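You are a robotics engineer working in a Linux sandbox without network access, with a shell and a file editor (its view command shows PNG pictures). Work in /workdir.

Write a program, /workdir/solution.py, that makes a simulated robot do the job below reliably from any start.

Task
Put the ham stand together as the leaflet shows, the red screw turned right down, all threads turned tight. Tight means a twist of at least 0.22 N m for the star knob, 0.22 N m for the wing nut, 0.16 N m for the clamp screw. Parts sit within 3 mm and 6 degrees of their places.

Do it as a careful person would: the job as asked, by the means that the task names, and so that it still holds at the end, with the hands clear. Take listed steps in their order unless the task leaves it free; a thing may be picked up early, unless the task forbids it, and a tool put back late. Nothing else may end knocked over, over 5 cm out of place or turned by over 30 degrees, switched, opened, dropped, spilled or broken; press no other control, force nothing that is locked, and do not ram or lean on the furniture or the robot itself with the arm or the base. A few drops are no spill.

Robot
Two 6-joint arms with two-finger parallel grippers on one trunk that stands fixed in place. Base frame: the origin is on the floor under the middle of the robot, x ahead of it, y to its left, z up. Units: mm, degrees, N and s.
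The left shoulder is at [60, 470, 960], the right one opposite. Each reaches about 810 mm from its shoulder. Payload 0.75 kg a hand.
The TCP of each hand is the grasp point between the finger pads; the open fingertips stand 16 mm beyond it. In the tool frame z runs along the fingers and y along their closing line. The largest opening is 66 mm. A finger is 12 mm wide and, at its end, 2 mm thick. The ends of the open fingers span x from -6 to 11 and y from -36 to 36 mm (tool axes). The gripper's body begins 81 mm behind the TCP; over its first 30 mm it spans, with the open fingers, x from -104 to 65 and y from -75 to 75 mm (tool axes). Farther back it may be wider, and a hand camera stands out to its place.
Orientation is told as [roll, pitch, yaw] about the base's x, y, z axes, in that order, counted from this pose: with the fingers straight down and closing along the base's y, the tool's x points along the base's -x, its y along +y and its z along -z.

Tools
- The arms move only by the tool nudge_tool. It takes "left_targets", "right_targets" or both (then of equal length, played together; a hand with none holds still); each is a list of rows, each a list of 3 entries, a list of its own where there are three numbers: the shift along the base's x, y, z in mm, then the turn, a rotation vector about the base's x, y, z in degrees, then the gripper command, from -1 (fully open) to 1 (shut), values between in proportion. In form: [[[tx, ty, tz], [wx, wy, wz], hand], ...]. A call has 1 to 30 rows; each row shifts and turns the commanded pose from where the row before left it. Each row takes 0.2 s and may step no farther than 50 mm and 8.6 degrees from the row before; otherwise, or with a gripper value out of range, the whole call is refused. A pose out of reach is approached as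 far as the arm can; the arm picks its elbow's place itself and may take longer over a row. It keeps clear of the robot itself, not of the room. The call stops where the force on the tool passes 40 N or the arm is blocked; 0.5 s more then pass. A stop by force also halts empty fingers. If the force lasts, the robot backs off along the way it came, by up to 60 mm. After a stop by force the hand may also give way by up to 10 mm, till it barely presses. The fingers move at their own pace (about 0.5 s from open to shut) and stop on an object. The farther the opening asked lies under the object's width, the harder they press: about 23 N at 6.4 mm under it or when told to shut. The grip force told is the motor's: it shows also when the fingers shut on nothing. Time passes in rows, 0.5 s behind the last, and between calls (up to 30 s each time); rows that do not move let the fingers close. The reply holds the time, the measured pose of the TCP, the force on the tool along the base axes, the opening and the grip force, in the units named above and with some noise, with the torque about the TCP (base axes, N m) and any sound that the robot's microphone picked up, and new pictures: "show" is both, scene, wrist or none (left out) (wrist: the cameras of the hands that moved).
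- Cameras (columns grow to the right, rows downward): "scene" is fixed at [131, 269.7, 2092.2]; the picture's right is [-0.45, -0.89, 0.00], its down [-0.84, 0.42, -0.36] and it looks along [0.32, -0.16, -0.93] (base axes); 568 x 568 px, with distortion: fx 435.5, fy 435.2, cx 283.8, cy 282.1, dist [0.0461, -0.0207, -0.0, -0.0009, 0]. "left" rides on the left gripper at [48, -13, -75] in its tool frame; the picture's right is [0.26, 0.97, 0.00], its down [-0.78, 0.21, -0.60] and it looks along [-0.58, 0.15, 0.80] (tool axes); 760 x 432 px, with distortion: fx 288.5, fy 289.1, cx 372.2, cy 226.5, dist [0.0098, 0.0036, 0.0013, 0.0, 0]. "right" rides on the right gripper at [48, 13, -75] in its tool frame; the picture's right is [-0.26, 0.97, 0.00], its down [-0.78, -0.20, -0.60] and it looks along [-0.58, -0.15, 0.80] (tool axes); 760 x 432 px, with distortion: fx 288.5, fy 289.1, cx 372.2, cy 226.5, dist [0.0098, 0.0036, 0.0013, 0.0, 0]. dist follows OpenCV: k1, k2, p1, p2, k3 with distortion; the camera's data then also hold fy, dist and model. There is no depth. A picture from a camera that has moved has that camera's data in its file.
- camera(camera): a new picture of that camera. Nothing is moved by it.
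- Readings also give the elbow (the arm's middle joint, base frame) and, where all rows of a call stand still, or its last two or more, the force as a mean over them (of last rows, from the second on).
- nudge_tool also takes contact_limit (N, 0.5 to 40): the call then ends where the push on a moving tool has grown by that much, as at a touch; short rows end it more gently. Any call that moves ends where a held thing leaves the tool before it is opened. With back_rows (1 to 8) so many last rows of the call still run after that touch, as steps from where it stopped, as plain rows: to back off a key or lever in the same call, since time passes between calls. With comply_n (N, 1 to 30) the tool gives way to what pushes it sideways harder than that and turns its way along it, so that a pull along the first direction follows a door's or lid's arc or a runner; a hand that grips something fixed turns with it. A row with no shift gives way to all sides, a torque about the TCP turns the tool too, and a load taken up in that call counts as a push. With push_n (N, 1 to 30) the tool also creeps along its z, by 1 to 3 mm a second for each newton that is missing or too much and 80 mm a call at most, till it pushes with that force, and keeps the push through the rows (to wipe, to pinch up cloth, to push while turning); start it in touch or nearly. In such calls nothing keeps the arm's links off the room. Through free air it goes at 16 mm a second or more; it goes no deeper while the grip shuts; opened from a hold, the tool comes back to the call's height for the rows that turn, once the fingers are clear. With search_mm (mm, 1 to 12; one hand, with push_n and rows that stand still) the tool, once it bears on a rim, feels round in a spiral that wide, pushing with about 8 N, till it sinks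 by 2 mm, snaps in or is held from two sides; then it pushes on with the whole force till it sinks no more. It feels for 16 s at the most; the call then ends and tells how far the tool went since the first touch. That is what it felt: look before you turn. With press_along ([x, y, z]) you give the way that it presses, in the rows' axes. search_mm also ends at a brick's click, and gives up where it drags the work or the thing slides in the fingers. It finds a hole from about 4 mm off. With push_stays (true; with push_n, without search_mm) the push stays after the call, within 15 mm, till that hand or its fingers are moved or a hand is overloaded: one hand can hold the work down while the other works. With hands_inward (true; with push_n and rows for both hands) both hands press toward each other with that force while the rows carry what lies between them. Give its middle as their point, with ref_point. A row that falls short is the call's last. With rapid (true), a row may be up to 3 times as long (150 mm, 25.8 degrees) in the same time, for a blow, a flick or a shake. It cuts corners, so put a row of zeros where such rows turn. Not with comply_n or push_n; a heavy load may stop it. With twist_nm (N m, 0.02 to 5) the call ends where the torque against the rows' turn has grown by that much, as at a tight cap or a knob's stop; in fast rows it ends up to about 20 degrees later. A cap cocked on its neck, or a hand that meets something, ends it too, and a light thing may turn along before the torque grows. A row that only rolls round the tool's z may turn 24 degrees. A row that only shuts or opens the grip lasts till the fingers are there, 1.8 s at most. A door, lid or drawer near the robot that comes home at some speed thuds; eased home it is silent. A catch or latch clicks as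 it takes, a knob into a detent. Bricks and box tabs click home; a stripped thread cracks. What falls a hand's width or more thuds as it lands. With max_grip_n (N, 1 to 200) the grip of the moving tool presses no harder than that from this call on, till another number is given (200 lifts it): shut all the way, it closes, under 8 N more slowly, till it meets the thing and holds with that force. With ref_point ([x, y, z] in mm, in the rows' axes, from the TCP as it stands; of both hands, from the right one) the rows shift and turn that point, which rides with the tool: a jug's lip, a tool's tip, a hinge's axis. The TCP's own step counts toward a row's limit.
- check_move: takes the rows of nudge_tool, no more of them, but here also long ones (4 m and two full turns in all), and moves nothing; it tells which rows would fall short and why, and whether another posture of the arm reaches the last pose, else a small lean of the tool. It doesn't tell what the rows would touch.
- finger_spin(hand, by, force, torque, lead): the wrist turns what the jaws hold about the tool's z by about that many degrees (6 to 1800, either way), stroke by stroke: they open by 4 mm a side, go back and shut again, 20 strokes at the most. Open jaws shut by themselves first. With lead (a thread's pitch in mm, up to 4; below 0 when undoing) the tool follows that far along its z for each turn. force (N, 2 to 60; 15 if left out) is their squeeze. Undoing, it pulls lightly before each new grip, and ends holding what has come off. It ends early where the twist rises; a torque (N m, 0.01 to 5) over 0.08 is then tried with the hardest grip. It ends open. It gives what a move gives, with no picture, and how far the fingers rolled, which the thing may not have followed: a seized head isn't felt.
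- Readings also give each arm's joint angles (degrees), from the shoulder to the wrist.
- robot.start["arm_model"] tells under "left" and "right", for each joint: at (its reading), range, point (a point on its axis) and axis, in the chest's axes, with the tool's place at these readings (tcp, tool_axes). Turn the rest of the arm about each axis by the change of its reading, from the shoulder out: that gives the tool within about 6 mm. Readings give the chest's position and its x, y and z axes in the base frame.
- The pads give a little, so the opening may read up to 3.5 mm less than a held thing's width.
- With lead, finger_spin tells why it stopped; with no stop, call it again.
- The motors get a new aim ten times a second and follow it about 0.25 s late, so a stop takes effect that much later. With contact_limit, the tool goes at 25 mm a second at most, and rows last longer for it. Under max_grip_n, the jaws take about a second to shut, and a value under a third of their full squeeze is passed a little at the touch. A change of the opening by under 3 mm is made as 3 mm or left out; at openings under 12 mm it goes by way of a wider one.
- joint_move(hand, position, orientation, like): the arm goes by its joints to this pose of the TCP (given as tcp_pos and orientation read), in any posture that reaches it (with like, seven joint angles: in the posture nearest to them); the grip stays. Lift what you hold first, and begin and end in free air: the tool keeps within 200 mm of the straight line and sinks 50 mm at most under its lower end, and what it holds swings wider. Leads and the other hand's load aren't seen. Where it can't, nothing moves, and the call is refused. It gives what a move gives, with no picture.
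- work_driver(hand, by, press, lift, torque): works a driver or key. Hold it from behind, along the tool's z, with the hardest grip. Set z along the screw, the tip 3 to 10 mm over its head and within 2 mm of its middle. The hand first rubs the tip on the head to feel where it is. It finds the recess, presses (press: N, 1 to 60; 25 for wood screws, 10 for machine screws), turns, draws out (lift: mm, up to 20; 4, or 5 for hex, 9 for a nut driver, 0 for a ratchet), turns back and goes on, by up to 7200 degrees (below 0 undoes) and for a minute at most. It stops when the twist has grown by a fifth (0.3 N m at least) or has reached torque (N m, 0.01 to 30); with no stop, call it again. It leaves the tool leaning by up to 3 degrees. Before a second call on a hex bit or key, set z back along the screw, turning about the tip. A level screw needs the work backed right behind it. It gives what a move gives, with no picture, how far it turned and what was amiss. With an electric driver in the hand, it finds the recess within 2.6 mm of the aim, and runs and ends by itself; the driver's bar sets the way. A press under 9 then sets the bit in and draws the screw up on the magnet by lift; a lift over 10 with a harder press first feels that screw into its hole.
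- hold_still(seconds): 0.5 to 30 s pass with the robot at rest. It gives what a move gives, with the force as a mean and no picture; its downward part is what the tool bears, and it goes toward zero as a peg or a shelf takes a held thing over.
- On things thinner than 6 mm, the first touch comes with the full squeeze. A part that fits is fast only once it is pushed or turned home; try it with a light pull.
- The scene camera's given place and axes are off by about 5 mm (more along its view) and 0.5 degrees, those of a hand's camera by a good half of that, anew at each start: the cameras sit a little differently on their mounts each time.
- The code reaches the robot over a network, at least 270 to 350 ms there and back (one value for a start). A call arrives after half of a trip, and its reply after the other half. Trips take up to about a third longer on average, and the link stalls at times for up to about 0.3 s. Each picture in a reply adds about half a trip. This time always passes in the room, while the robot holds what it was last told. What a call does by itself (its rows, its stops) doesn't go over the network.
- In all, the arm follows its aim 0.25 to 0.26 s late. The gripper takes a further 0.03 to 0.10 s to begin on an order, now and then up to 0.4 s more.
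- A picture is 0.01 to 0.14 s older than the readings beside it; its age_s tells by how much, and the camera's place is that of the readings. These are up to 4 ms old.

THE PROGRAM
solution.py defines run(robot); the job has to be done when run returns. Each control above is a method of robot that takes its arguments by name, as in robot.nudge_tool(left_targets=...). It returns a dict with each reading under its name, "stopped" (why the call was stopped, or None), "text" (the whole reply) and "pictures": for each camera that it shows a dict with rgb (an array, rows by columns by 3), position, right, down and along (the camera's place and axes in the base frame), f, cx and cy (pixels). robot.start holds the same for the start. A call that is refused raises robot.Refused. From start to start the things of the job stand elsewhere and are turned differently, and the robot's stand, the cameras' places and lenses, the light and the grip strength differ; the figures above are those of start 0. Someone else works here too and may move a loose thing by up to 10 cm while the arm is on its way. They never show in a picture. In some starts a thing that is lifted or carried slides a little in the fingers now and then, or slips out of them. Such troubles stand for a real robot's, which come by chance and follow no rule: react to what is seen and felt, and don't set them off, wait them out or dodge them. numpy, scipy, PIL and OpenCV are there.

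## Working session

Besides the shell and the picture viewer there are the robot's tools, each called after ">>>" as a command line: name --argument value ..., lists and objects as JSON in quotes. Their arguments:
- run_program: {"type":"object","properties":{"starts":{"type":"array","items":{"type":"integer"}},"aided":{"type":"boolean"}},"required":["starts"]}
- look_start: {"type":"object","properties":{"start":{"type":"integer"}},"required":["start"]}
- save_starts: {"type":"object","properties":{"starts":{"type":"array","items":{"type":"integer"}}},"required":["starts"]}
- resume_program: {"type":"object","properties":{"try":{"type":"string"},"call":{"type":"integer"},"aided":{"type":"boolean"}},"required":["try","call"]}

Start 0 reads:
clock: 0.0
left_tcp_pos: [261.8, 124.4, 1123.9]
left_orientation: [1.0, 0.5, -0.2]
left_ft_force: [-0.3, 0.0, -0.4]
left_wrist_torque: [0.01, -0.02, 0.02]
left_opening: 65.9
left_grasp_force: 0.0
left_joint angles: [59.7, 10.9, 0.0, 63.6, 0.0, 106.6, 59.5]
left_elbow: [117.9, 371.0, 1242.9]
right_tcp_pos: [271.5, -632.8, 1118.0]
right_orientation: [0.7, 0.8, -0.1]
right_ft_force: [-0.5, 0.2, -0.1]
right_wrist_torque: [-0.02, -0.04, 0.03]
right_opening: 65.9
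right_grasp_force: 0.1
right_joint angles: [-37.6, -15.8, 0.0, 95.7, 0.0, 101.3, -37.6]
right_elbow: [40.0, -455.0, 1264.8]
chest position: [-0.2, -0.0, 960.0]
chest axes: [[1.0, -0.0002, 0.0], [0.0002, 1.0, 0.0], [0.0, 0.0, 1.0]]
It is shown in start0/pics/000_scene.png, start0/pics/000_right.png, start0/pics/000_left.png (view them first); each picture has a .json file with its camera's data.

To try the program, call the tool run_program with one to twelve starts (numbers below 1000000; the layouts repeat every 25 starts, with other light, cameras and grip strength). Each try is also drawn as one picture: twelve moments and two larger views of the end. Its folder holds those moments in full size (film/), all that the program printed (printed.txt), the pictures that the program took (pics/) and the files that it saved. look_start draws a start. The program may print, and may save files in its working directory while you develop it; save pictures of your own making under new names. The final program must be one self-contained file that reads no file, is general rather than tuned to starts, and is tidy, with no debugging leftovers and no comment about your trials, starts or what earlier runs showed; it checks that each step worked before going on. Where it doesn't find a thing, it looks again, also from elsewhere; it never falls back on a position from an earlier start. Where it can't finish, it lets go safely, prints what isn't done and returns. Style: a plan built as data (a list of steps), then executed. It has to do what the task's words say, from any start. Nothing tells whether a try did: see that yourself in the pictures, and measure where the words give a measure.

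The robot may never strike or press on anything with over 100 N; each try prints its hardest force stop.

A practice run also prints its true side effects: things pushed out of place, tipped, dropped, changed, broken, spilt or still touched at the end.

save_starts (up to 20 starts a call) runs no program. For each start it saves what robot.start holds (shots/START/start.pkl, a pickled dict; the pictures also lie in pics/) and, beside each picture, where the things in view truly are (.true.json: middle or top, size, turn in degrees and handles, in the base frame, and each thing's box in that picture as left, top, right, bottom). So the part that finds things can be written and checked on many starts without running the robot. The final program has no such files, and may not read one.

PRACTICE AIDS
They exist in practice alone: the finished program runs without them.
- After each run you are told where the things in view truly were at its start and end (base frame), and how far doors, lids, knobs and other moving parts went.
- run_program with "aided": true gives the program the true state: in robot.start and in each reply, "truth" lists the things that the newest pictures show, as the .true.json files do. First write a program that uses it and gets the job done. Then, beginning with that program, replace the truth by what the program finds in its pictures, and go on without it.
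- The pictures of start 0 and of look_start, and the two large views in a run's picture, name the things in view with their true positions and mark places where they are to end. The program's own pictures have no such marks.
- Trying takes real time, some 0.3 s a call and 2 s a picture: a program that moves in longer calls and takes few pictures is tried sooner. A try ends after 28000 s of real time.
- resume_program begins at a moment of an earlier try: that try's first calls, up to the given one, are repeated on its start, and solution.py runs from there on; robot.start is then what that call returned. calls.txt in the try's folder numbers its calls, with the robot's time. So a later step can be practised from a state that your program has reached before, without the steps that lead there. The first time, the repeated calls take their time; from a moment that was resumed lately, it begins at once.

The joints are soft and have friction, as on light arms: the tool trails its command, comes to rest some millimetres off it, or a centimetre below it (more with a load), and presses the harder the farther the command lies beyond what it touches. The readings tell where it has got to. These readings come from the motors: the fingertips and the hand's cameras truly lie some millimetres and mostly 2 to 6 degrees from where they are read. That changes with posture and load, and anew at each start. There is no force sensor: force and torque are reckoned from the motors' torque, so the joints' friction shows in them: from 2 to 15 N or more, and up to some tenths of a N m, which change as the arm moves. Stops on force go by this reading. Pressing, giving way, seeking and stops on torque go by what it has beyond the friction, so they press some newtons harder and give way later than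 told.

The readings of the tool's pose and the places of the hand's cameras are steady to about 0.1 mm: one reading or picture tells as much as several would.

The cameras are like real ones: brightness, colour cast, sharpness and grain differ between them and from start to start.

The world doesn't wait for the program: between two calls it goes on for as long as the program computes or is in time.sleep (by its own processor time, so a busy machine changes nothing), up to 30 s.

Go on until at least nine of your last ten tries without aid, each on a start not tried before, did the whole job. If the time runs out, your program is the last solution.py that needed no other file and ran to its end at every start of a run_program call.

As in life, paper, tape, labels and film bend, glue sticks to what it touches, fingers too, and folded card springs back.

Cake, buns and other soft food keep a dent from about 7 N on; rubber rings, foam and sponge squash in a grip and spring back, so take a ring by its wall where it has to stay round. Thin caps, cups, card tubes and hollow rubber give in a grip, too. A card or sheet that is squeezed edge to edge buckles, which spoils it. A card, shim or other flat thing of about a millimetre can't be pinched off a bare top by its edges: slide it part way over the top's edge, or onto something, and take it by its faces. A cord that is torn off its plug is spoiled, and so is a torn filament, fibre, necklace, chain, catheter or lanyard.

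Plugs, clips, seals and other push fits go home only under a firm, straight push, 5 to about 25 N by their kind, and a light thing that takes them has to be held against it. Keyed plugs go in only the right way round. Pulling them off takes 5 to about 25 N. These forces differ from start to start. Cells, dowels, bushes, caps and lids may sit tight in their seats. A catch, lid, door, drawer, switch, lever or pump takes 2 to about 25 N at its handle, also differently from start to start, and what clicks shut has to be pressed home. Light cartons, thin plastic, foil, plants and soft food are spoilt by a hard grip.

```bash
cd /workdir; ls -laR . | head -50; cat start0/pics/*.json; nproc; free -g; python3 -c "import cv2, scipy, numpy; print(cv2.__version__, scipy.__version__, numpy.__version__)"; python3 --version; pip list 2>/dev/null
```

```text
.:
total 16
drwxr-xr-x  4 agent agent 4096 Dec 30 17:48 .
drwxr-xr-x 22 root  root  4096 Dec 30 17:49 ..
drwxr-xr-x  2 agent agent 4096 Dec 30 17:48 pics
drwxr-xr-x  3 agent agent 4096 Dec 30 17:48 start0

./pics:
total 8
drwxr-xr-x 2 agent agent 4096 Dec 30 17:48 .
drwxr-xr-x 4 agent agent 4096 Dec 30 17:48 ..

./start0:
total 12
drwxr-xr-x 3 agent agent 4096 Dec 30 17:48 .
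drwxr-xr-x 4 agent agent 4096 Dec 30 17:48 ..
drwxr-xr-x 2 agent agent 4096 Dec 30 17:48 pics

./start0/pics:
total 1680
drwxr-xr-x 2 agent agent   4096 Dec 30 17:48 .
drwxr-xr-x 3 agent agent   4096 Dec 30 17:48 ..
-rw-r--r-- 1 agent agent    268 Jan  1  1970 000_left.json
-rw-r--r-- 1 agent agent 535790 Jan  1  1970 000_left.png
-rw-r--r-- 1 agent agent    271 Jan  1  1970 000_right.json
-rw-r--r-- 1 agent agent 557291 Jan  1  1970 000_right.png
-rw-r--r-- 1 agent agent    271 Jan  1  1970 000_scene.json
-rw-r--r-- 1 agent agent 599191 Jan  1  1970 000_scene.png
{"position": [214.2, 109.9, 1198.9], "right": [-0.2519, 0.9676, 0.02], "down": [0.7818, 0.1912, 0.5935], "along": [0.5704, 0.1652, -0.8046], "f": 288.5, "cx": 372.2, "cy": 226.5, "fy": 289.1, "dist": [0.0098, 0.0036, 0.0013, 0.0, 0], "model": "radial", "age_s": 0.027}{"position": [224.2, -621.1, 1193.3], "right": [0.2585, 0.966, 0.0078], "down": [0.7837, -0.2144, 0.5829], "along": [0.5647, -0.1445, -0.8125], "f": 288.5, "cx": 372.2, "cy": 226.5, "fy": 289.1, "dist": [0.0098, 0.0036, 0.0013, 0.0, 0], "model": "radial", "age_s": 0.022}{"position": [131.0, 269.7, 2092.2], "right": [-0.4492, -0.8934, 0.0], "down": [-0.8352, 0.42, -0.3551], "along": [0.3172, -0.1595, -0.9348], "f": 435.5, "cx": 283.8, "cy": 282.1, "fy": 435.2, "dist": [0.0461, -0.0207, -0.0, -0.0009, 0], "model": "radial", "age_s": 0.09}2
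               total        used        free      shared  buff/cache   available
Mem:               3           0           3           0           0           3
Swap:              0           0           0
4.12.0 1.16.1 2.3.5
Python 3.13.15
```

View /workdir/start0/pics/000_scene.png

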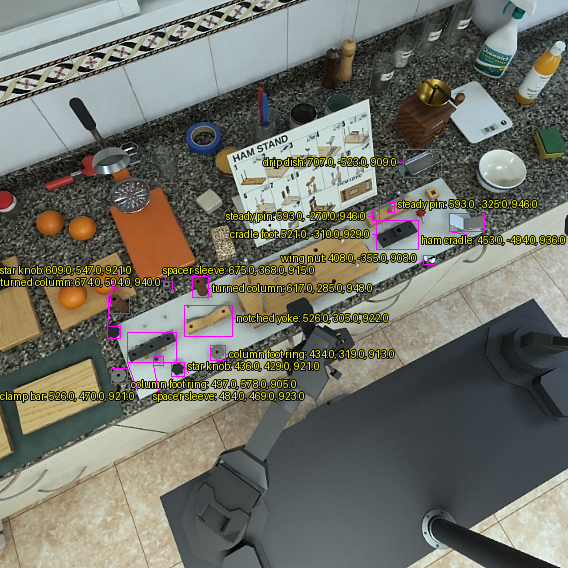

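View /workdir/start0/pics/000_right.png

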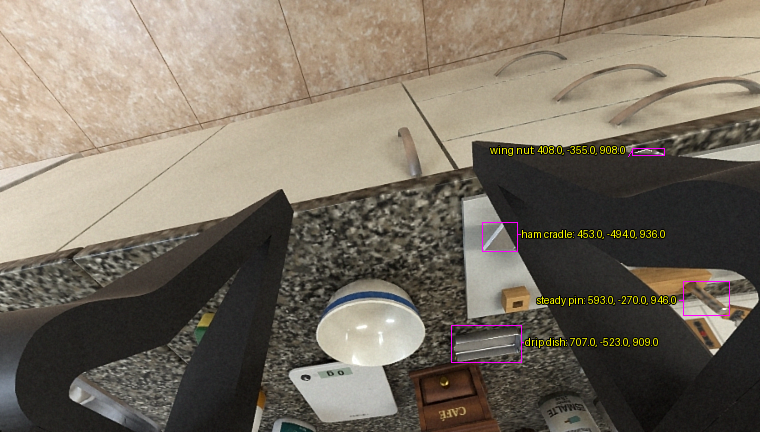

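View /workdir/start0/pics/000_left.png

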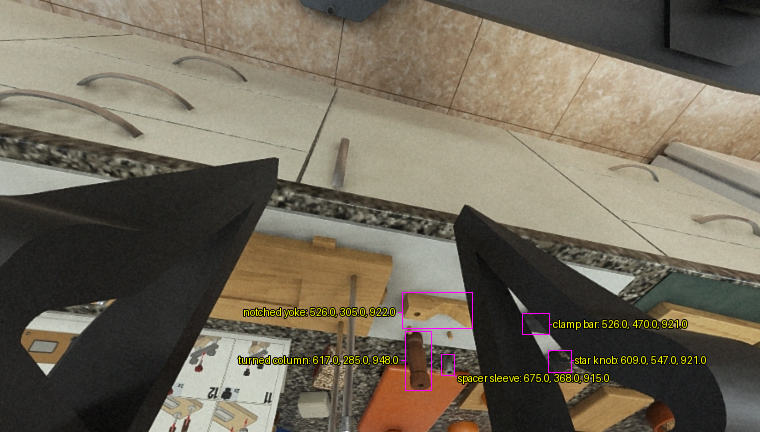

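>>> save_starts --starts '[0,1,2,3,4,5,6,7,8,9,10,11,12]'

```text
shots/0: start.pkl, pics/000_scene.true.json, pics/000_right.true.json, pics/000_left.true.json
shots/1: start.pkl, pics/000_scene.true.json, pics/000_right.true.json, pics/000_left.true.json
shots/2: start.pkl, pics/000_scene.true.json, pics/000_right.true.json, pics/000_left.true.json
shots/3: start.pkl, pics/000_scene.true.json, pics/000_right.true.json, pics/000_left.true.json
shots/4: start.pkl, pics/000_scene.true.json, pics/000_right.true.json, pics/000_left.true.json
shots/5: start.pkl, pics/000_scene.true.json, pics/000_right.true.json, pics/000_left.true.json
shots/6: start.pkl, pics/000_scene.true.json, pics/000_right.true.json, pics/000_left.true.json
shots/7: start.pkl, pics/000_scene.true.json, pics/000_right.true.json, pics/000_left.true.json
shots/8: start.pkl, pics/000_scene.true.json, pics/000_right.true.json, pics/000_left.true.json
shots/9: start.pkl, pics/000_scene.true.json, pics/000_right.true.json, pics/000_left.true.json
shots/10: start.pkl, pics/000_scene.true.json, pics/000_right.true.json, pics/000_left.true.json
shots/11: start.pkl, pics/000_scene.true.json, pics/000_right.true.json, pics/000_left.true.json
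shots/12: start.pkl, pics/000_scene.true.json, pics/000_right.true.json, pics/000_left.true.json
```

>>> look_start --start 1

```text
clock: 0.0
left_tcp_pos: [300.2, 189.1, 1124.3]
left_orientation: [0.9, 0.7, -0.2]
left_ft_force: [0.3, 0.0, 0.1]
left_wrist_torque: [-0.04, 0.01, 0.02]
left_opening: 65.9
left_grasp_force: 0.1
left_joint angles: [49.5, 4.3, 0.0, 72.4, 0.0, 104.5, 49.2]
left_elbow: [112.9, 407.8, 1255.1]
right_tcp_pos: [285.8, -46.3, 1125.2]
right_orientation: [-0.7, 0.3, 0.2]
right_ft_force: [0.5, 0.5, -0.5]
right_wrist_torque: [0.02, -0.04, 0.03]
right_opening: 65.9
right_grasp_force: 0.0
right_joint angles: [62.0, 39.3, 0.0, 16.0, 0.0, 125.5, 61.7]
right_elbow: [171.1, -262.0, 1154.0]
chest position: [0.1, -0.0, 960.0]
chest axes: [[1.0, -0.0002, 0.0], [0.0002, 1.0, 0.0], [0.0, 0.0, 1.0]]
pictures: runs/002_start1/pics/000_scene.png, runs/002_start1/pics/000_right.png, runs/002_start1/pics/000_left.png
```

```bash
cd /workdir; ls -R shots/0 runs; cat shots/0/pics/000_scene.true.json; echo; python3 -c "
import pickle
d=pickle.load(open('shots/0/start.pkl','rb'))
for k,v in d.items():
    if k=='pictures':
        for c,p in v.items(): print(c,{a:(b if a!='rgb' else b.shape) for a,b in p.items()})
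    else: print(k,repr(v))
"
```

```text
runs:
002_start1

runs/002_start1:
pics

runs/002_start1/pics:
000_left.json
000_left.png
000_right.json
000_right.png
000_scene.json
000_scene.png

shots/0:
pics
start.pkl

shots/0/pics:
000_left.json
000_left.png
000_left.true.json
000_right.json
000_right.png
000_right.true.json
000_scene.json
000_scene.png
000_scene.true.json
{"time_s": 0.0, "things": [{"name": "column foot ring", "centre": [497.0, 578.0, 905.0], "size": [38.0, 38.0, 10.0], "yaw": 91.0, "tilt": 0, "foot_top_z": [900.0, 910.0], "box": [111, 368, 127, 383]}, {"name": "turned column", "centre": [617.0, 285.0, 948.0], "size": [29.0, 29.0, 80.0], "yaw": 126.0, "tilt": 0, "foot_top_z": [908.0, 988.0], "box": [192, 276, 208, 297]}, {"name": "spacer sleeve", "centre": [484.0, 469.0, 923.0], "size": [18.0, 18.0, 30.0], "yaw": -99.0, "tilt": 0, "foot_top_z": [908.0, 938.0], "box": [153, 356, 163, 365]}, {"name": "steady pin", "centre": [593.0, -270.0, 946.0], "size": [12.0, 12.0, 60.0], "yaw": -90.0, "tilt": 0, "foot_top_z": [916.0, 976.0], "box": [372, 209, 379, 220]}, {"name": "column foot ring", "centre": [434.0, 319.0, 913.0], "size": [38.0, 38.0, 10.0], "yaw": -81.0, "tilt": 0, "foot_top_z": [908.0, 918.0], "box": [210, 345, 225, 360]}, {"name": "turned column", "centre": [674.0, 504.0, 940.0], "size": [29.0, 29.0, 80.0], "yaw": -53.0, "tilt": 0, "foot_top_z": [900.0, 980.0], "box": [108, 293, 129, 313]}, {"name": "spacer sleeve", "centre": [675.0, 368.0, 915.0], "size": [18.0, 18.0, 30.0], "yaw": 122.0, "tilt": 0, "foot_top_z": [900.0, 930.0], "box": [163, 281, 172, 291]}, {"name": "steady pin", "centre": [593.0, -325.0, 946.0], "size": [12.0, 12.0, 60.0], "yaw": -90.0, "tilt": 0, "foot_top_z": [916.0, 976.0], "box": [387, 202, 394, 212]}, {"name": "notched yoke",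 "centre": [526.0, 305.0, 922.0], "size": [128.0, 26.0, 28.0], "yaw": -90.0, "tilt": 0, "foot_top_z": [908.0, 936.0], "box": [184, 305, 232, 336]}, {"name": "clamp bar", "centre": [526.0, 470.0, 921.0], "size": [128.0, 26.0, 12.0], "yaw": -90.0, "tilt": 0, "foot_top_z": [915.0, 927.0], "box": [127, 332, 176, 362]}, {"name": "cradle foot", "centre": [521.0, -310.0, 929.0], "size": [120.0, 44.0, 28.0], "yaw": -90.0, "tilt": 0, "foot_top_z": [915.0, 943.0], "box": [376, 220, 418, 249]}, {"name": "ham cradle", "centre": [453.0, -494.0, 936.0], "size": [100.0, 38.0, 56.0], "yaw": 56.0, "tilt": 0, "foot_top_z": [908.0, 963.0], "box": [449, 213, 484, 231]}, {"name": "drip dish", "centre": [707.0, -523.0, 909.0], "size": [110.0, 56.0, 18.0], "yaw": 92.0, "tilt": 0, "foot_top_z": [900.0, 918.0], "box": [403, 149, 441, 177]}, {"name": "star knob", "centre": [609.0, 547.0, 921.0], "size": [34.0, 29.0, 27.0], "yaw": 161.0, "tilt": 0, "foot_top_z": [908.0, 935.0], "box": [107, 326, 120, 338]}, {"name": "wing nut", "centre": [408.0, -355.0, 908.0], "size": [40.0, 16.0, 20.0], "yaw": 51.0, "tilt": 89, "foot_top_z": [894.0, 922.0], "box": [423, 255, 435, 264]}, {"name": "star knob", "centre": [436.0, 429.0, 921.0], "size": [34.0, 29.0, 27.0], "yaw": -96.0, "tilt": 0, "foot_top_z": [908.0, 935.0], "box": [171, 362, 184, 376]}]}
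stopped None
text 'clock: 0.0\nleft_tcp_pos: [261.8, 124.4, 1123.9]\nleft_orientation: [1.0, 0.5, -0.2]\nleft_ft_force: [-0.3, 0.0, -0.4]\nleft_wrist_torque: [0.01, -0.02, 0.02]\nleft_opening: 65.9\nleft_grasp_force: 0.0\nleft_joint angles: [59.7, 10.9, 0.0, 63.6, 0.0, 106.6, 59.5]\nleft_elbow: [117.9, 371.0, 1242.9]\nright_tcp_pos: [271.5, -632.8, 1118.0]\nright_orientation: [0.7, 0.8, -0.1]\nright_ft_force: [-0.5, 0.2, -0.1]\nright_wrist_torque: [-0.02, -0.04, 0.03]\nright_opening: 65.9\nright_grasp_force: 0.1\nright_joint angles: [-37.6, -15.8, 0.0, 95.7, 0.0, 101.3, -37.6]\nright_elbow: [40.0, -455.0, 1264.8]\nchest position: [-0.2, -0.0, 960.0]\nchest axes: [[1.0, -0.0002, 0.0], [0.0002, 1.0, 0.0], [0.0, 0.0, 1.0]]'
clock 0.0
left_tcp_pos [261.8, 124.4, 1123.9]
left_orientation [1.0, 0.5, -0.2]
left_ft_force [-0.3, 0.0, -0.4]
left_wrist_torque [0.01, -0.02, 0.02]
left_opening 65.9
left_grasp_force 0.0
left_joint angles [59.7, 10.9, 0.0, 63.6, 0.0, 106.6, 59.5]
left_elbow [117.9, 371.0, 1242.9]
right_tcp_pos [271.5, -632.8, 1118.0]
right_orientation [0.7, 0.8, -0.1]
right_ft_force [-0.5, 0.2, -0.1]
right_wrist_torque [-0.02, -0.04, 0.03]
right_opening 65.9
right_grasp_force 0.1
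right_joint angles [-37.6, -15.8, 0.0, 95.7, 0.0, 101.3, -37.6]
right_elbow [40.0, -455.0, 1264.8]
chest position [-0.2, -0.0, 960.0]
chest axes [[1.0, -0.0002, 0.0], [0.0002, 1.0, 0.0], [0.0, 0.0, 1.0]]
scene {'position': array([ 131. ,  269.7, 2092.2]), 'right': array([-0.4492, -0.8934,  0.    ]), 'down': array([-0.8352,  0.42  , -0.3551]), 'along': array([ 0.3172, -0.1595, -0.9348]), 'f': 435.5, 'cx': 283.8, 'cy': 282.1, 'fy': 435.2, 'dist': array([ 0.0461, -0.0207, -0.    , -0.0009,  0.    ]), 'model': 'radial', 'age_s': 0.09, 'rgb': (568, 568, 3)}
right {'position': array([ 224.2, -621.1, 1193.3]), 'right': array([0.2585, 0.966 , 0.0078]), 'down': array([ 0.7837, -0.2144,  0.5829]), 'along': array([ 0.5647, -0.1445, -0.8125]), 'f': 288.5, 'cx': 372.2, 'cy': 226.5, 'fy': 289.1, 'dist': array([0.0098, 0.0036, 0.0013, 0.    , 0.    ]), 'model': 'radial', 'age_s': 0.022, 'rgb': (432, 760, 3)}
left {'position': array([ 214.2,  109.9, 1198.9]), 'right': array([-0.2519,  0.9676,  0.02  ]), 'down': array([0.7818, 0.1912, 0.5935]), 'along': array([ 0.5704,  0.1652, -0.8046]), 'f': 288.5, 'cx': 372.2, 'cy': 226.5, 'fy': 289.1, 'dist': array([0.0098, 0.0036, 0.0013, 0.    , 0.    ]), 'model': 'radial', 'age_s': 0.027, 'rgb': (432, 760, 3)}
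arm_model {'left': {'at': [59.75, 10.88, 0.0, 63.65, -0.04, 106.65, 59.53], 'range': [[-175.0, 175.0], [-104.0, 70.0], [0.0, 0.0], [2.0, 178.0], [-175.0, 175.0], [-105.0, 126.0], [-175.0, 175.0]], 'point': [[60.0, 470.0, -48.0], [60.0, 470.0, 0.0], [60.0, 470.0, 0.0], [118.0, 370.6, 283.4], [215.1, 204.1, 336.7], [263.6, 120.8, 363.4], [262.6, 122.7, 258.7]], 'axis': [[0.0, 0.0, -1.0], [0.8638, 0.5038, 0.0], [0.0, 0.0, 0.0], [0.8638, 0.5038, 0.0], [-0.4855, 0.8325, -0.2668], [0.8637, 0.504, 0.0008], [0.0097, -0.0181, 0.9998]], 'slides': [False, False, False, False, False, False, False], 'tcp': [261.8, 124.4, 163.7], 'tool_axes': [[-1.0, 0.0027, 0.0089], [0.0029, 0.9998, 0.0181], [-0.0089, 0.0181, -0.9998]]}, 'right': {'at': [-37.59, -15.84, 0.0, 95.69, -0.02, 101.25, -37.57], 'range': [[-175.0, 175.0], [-104.0, 70.0], [0.0, 0.0], [2.0, 178.0], [-175.0, 175.0], [-105.0, 126.0], [-175.0, 175.0]], 'point': [[60.0, -470.0, -48.1], [60.0, -470.0, 0.0], [60.0, -470.0, 0.0], [40.5, -455.0, 304.9], [196.5, -575.1, 340.1], [274.5, -635.1, 357.7], [272.9, -633.9, 253.0]], 'axis': [[0.0, 0.0, 1.0], [0.6101, 0.7924, 0.0], [0.0, 0.0, 0.0], [0.6101, 0.7924, 0.0], [0.78, -0.6005, 0.1762], [0.6101, 0.7923, -0.0003], [-0.0154, 0.0115, -0.9998]], 'slides': [False, False, False, False, False, False, False], 'tcp': [271.5, -632.8, 158.0], 'tool_axes': [[-0.9999, 0.0012, 0.0146], [0.0014, 0.9999, 0.0115], [-0.0146, 0.0115, -0.9998]]}}
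```

View /workdir/runs/002_start1/pics/000_scene.png

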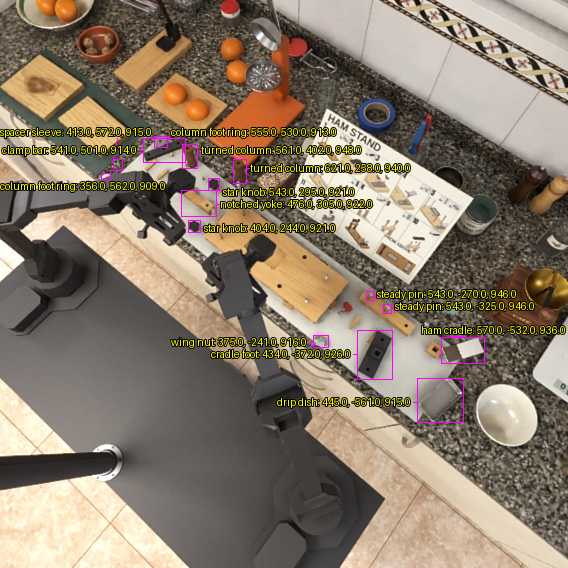

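```bash
cd /workdir; mkdir -p view; python3 -c "
import cv2, numpy as np
ims=[cv2.imread(f'shots/{i}/pics/000_scene.png') for i in range(12)]
print([i.shape for i in ims])
cv2.imwrite('view/a.png', np.vstack([np.hstack(ims[0:3]),np.hstack(ims[3:6])]))
cv2.imwrite('view/b.png', np.vstack([np.hstack(ims[6:9]),np.hstack(ims[9:12])]))
im=ims[0][80:420,80:500]
cv2.imwrite('view/c.png', cv2.resize(im,None,fx=4,fy=4,interpolation=cv2.INTER_CUBIC))
"
```

```text
[(568, 568, 3), (568, 568, 3), (568, 568, 3), (568, 568, 3), (568, 568, 3), (568, 568, 3), (568, 568, 3), (568, 568, 3), (568, 568, 3), (568, 568, 3), (568, 568, 3), (568, 568, 3)]
```

View /workdir/view/c.png

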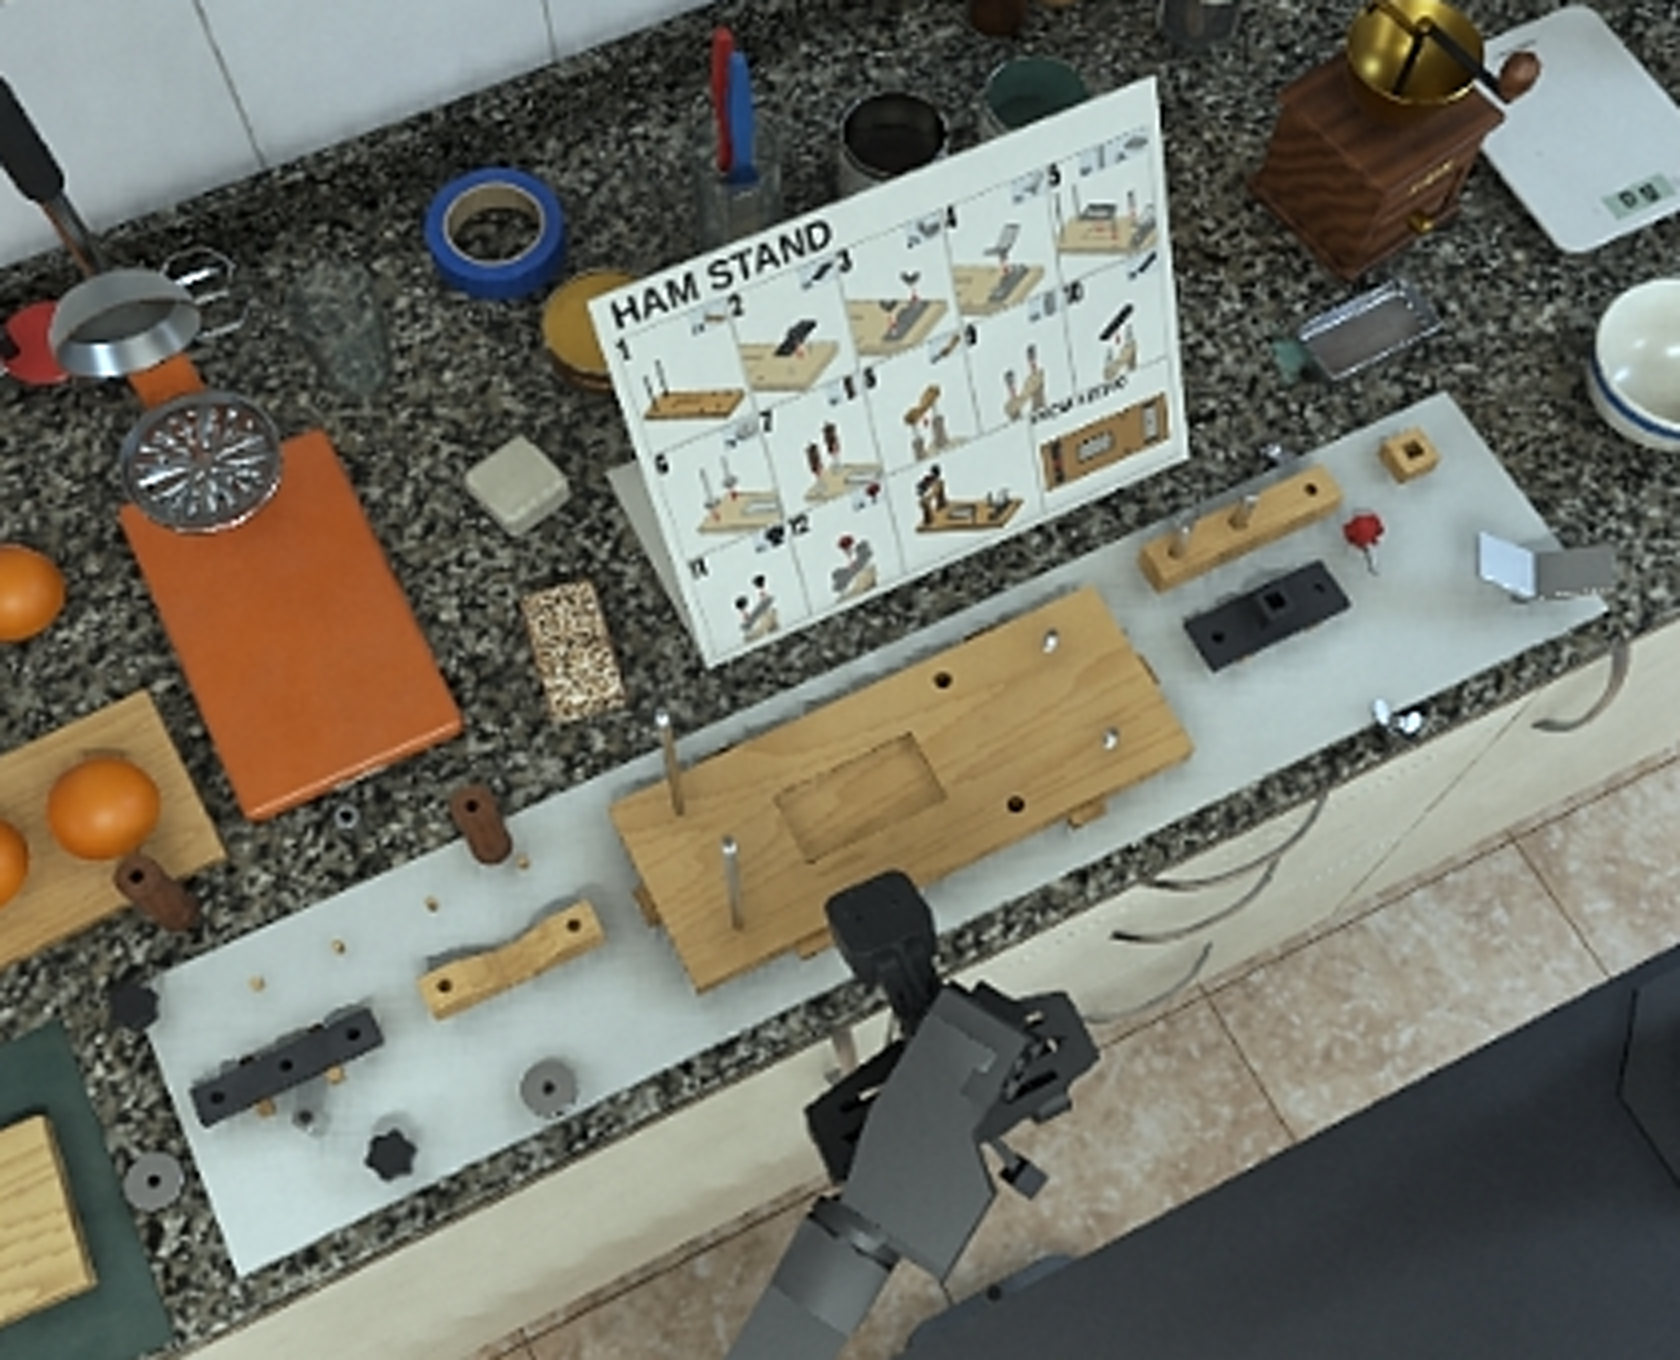

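View /workdir/view/a.png

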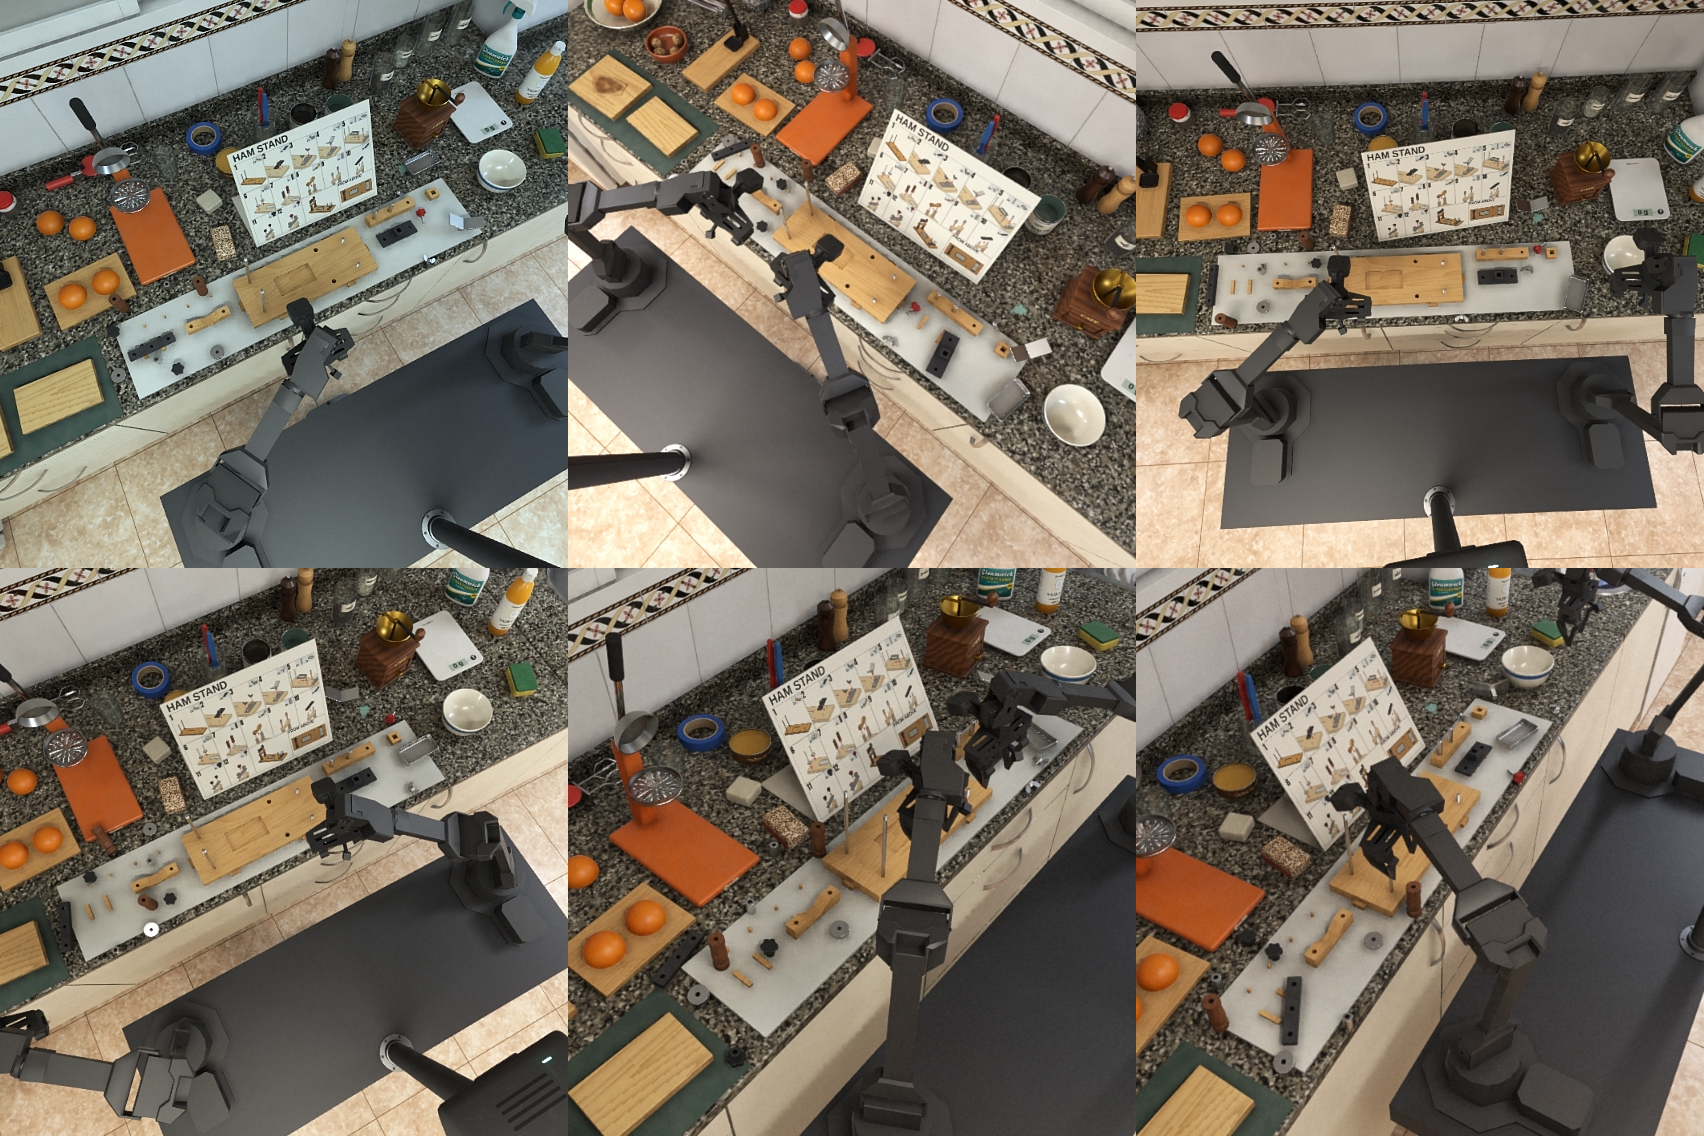

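>>> save_starts --starts '[13,14,15,16,17,18,19,20,21,22,23,24,25,26,27]'

```text
shots/13: start.pkl, pics/000_scene.true.json, pics/000_right.true.json, pics/000_left.true.json
shots/14: start.pkl, pics/000_scene.true.json, pics/000_right.true.json, pics/000_left.true.json
shots/15: start.pkl, pics/000_scene.true.json, pics/000_right.true.json, pics/000_left.true.json
shots/16: start.pkl, pics/000_scene.true.json, pics/000_right.true.json, pics/000_left.true.json
shots/17: start.pkl, pics/000_scene.true.json, pics/000_right.true.json, pics/000_left.true.json
shots/18: start.pkl, pics/000_scene.true.json, pics/000_right.true.json, pics/000_left.true.json
shots/19: start.pkl, pics/000_scene.true.json, pics/000_right.true.json, pics/000_left.true.json
shots/20: start.pkl, pics/000_scene.true.json, pics/000_right.true.json, pics/000_left.true.json
shots/21: start.pkl, pics/000_scene.true.json, pics/000_right.true.json, pics/000_left.true.json
shots/22: start.pkl, pics/000_scene.true.json, pics/000_right.true.json, pics/000_left.true.json
shots/23: start.pkl, pics/000_scene.true.json, pics/000_right.true.json, pics/000_left.true.json
shots/24: start.pkl, pics/000_scene.true.json, pics/000_right.true.json, pics/000_left.true.json
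shots/25: start.pkl, pics/000_scene.true.json, pics/000_right.true.json, pics/000_left.true.json
shots/26: start.pkl, pics/000_scene.true.json, pics/000_right.true.json, pics/000_left.true.json
shots/27: start.pkl, pics/000_scene.true.json, pics/000_right.true.json, pics/000_left.true.json
```

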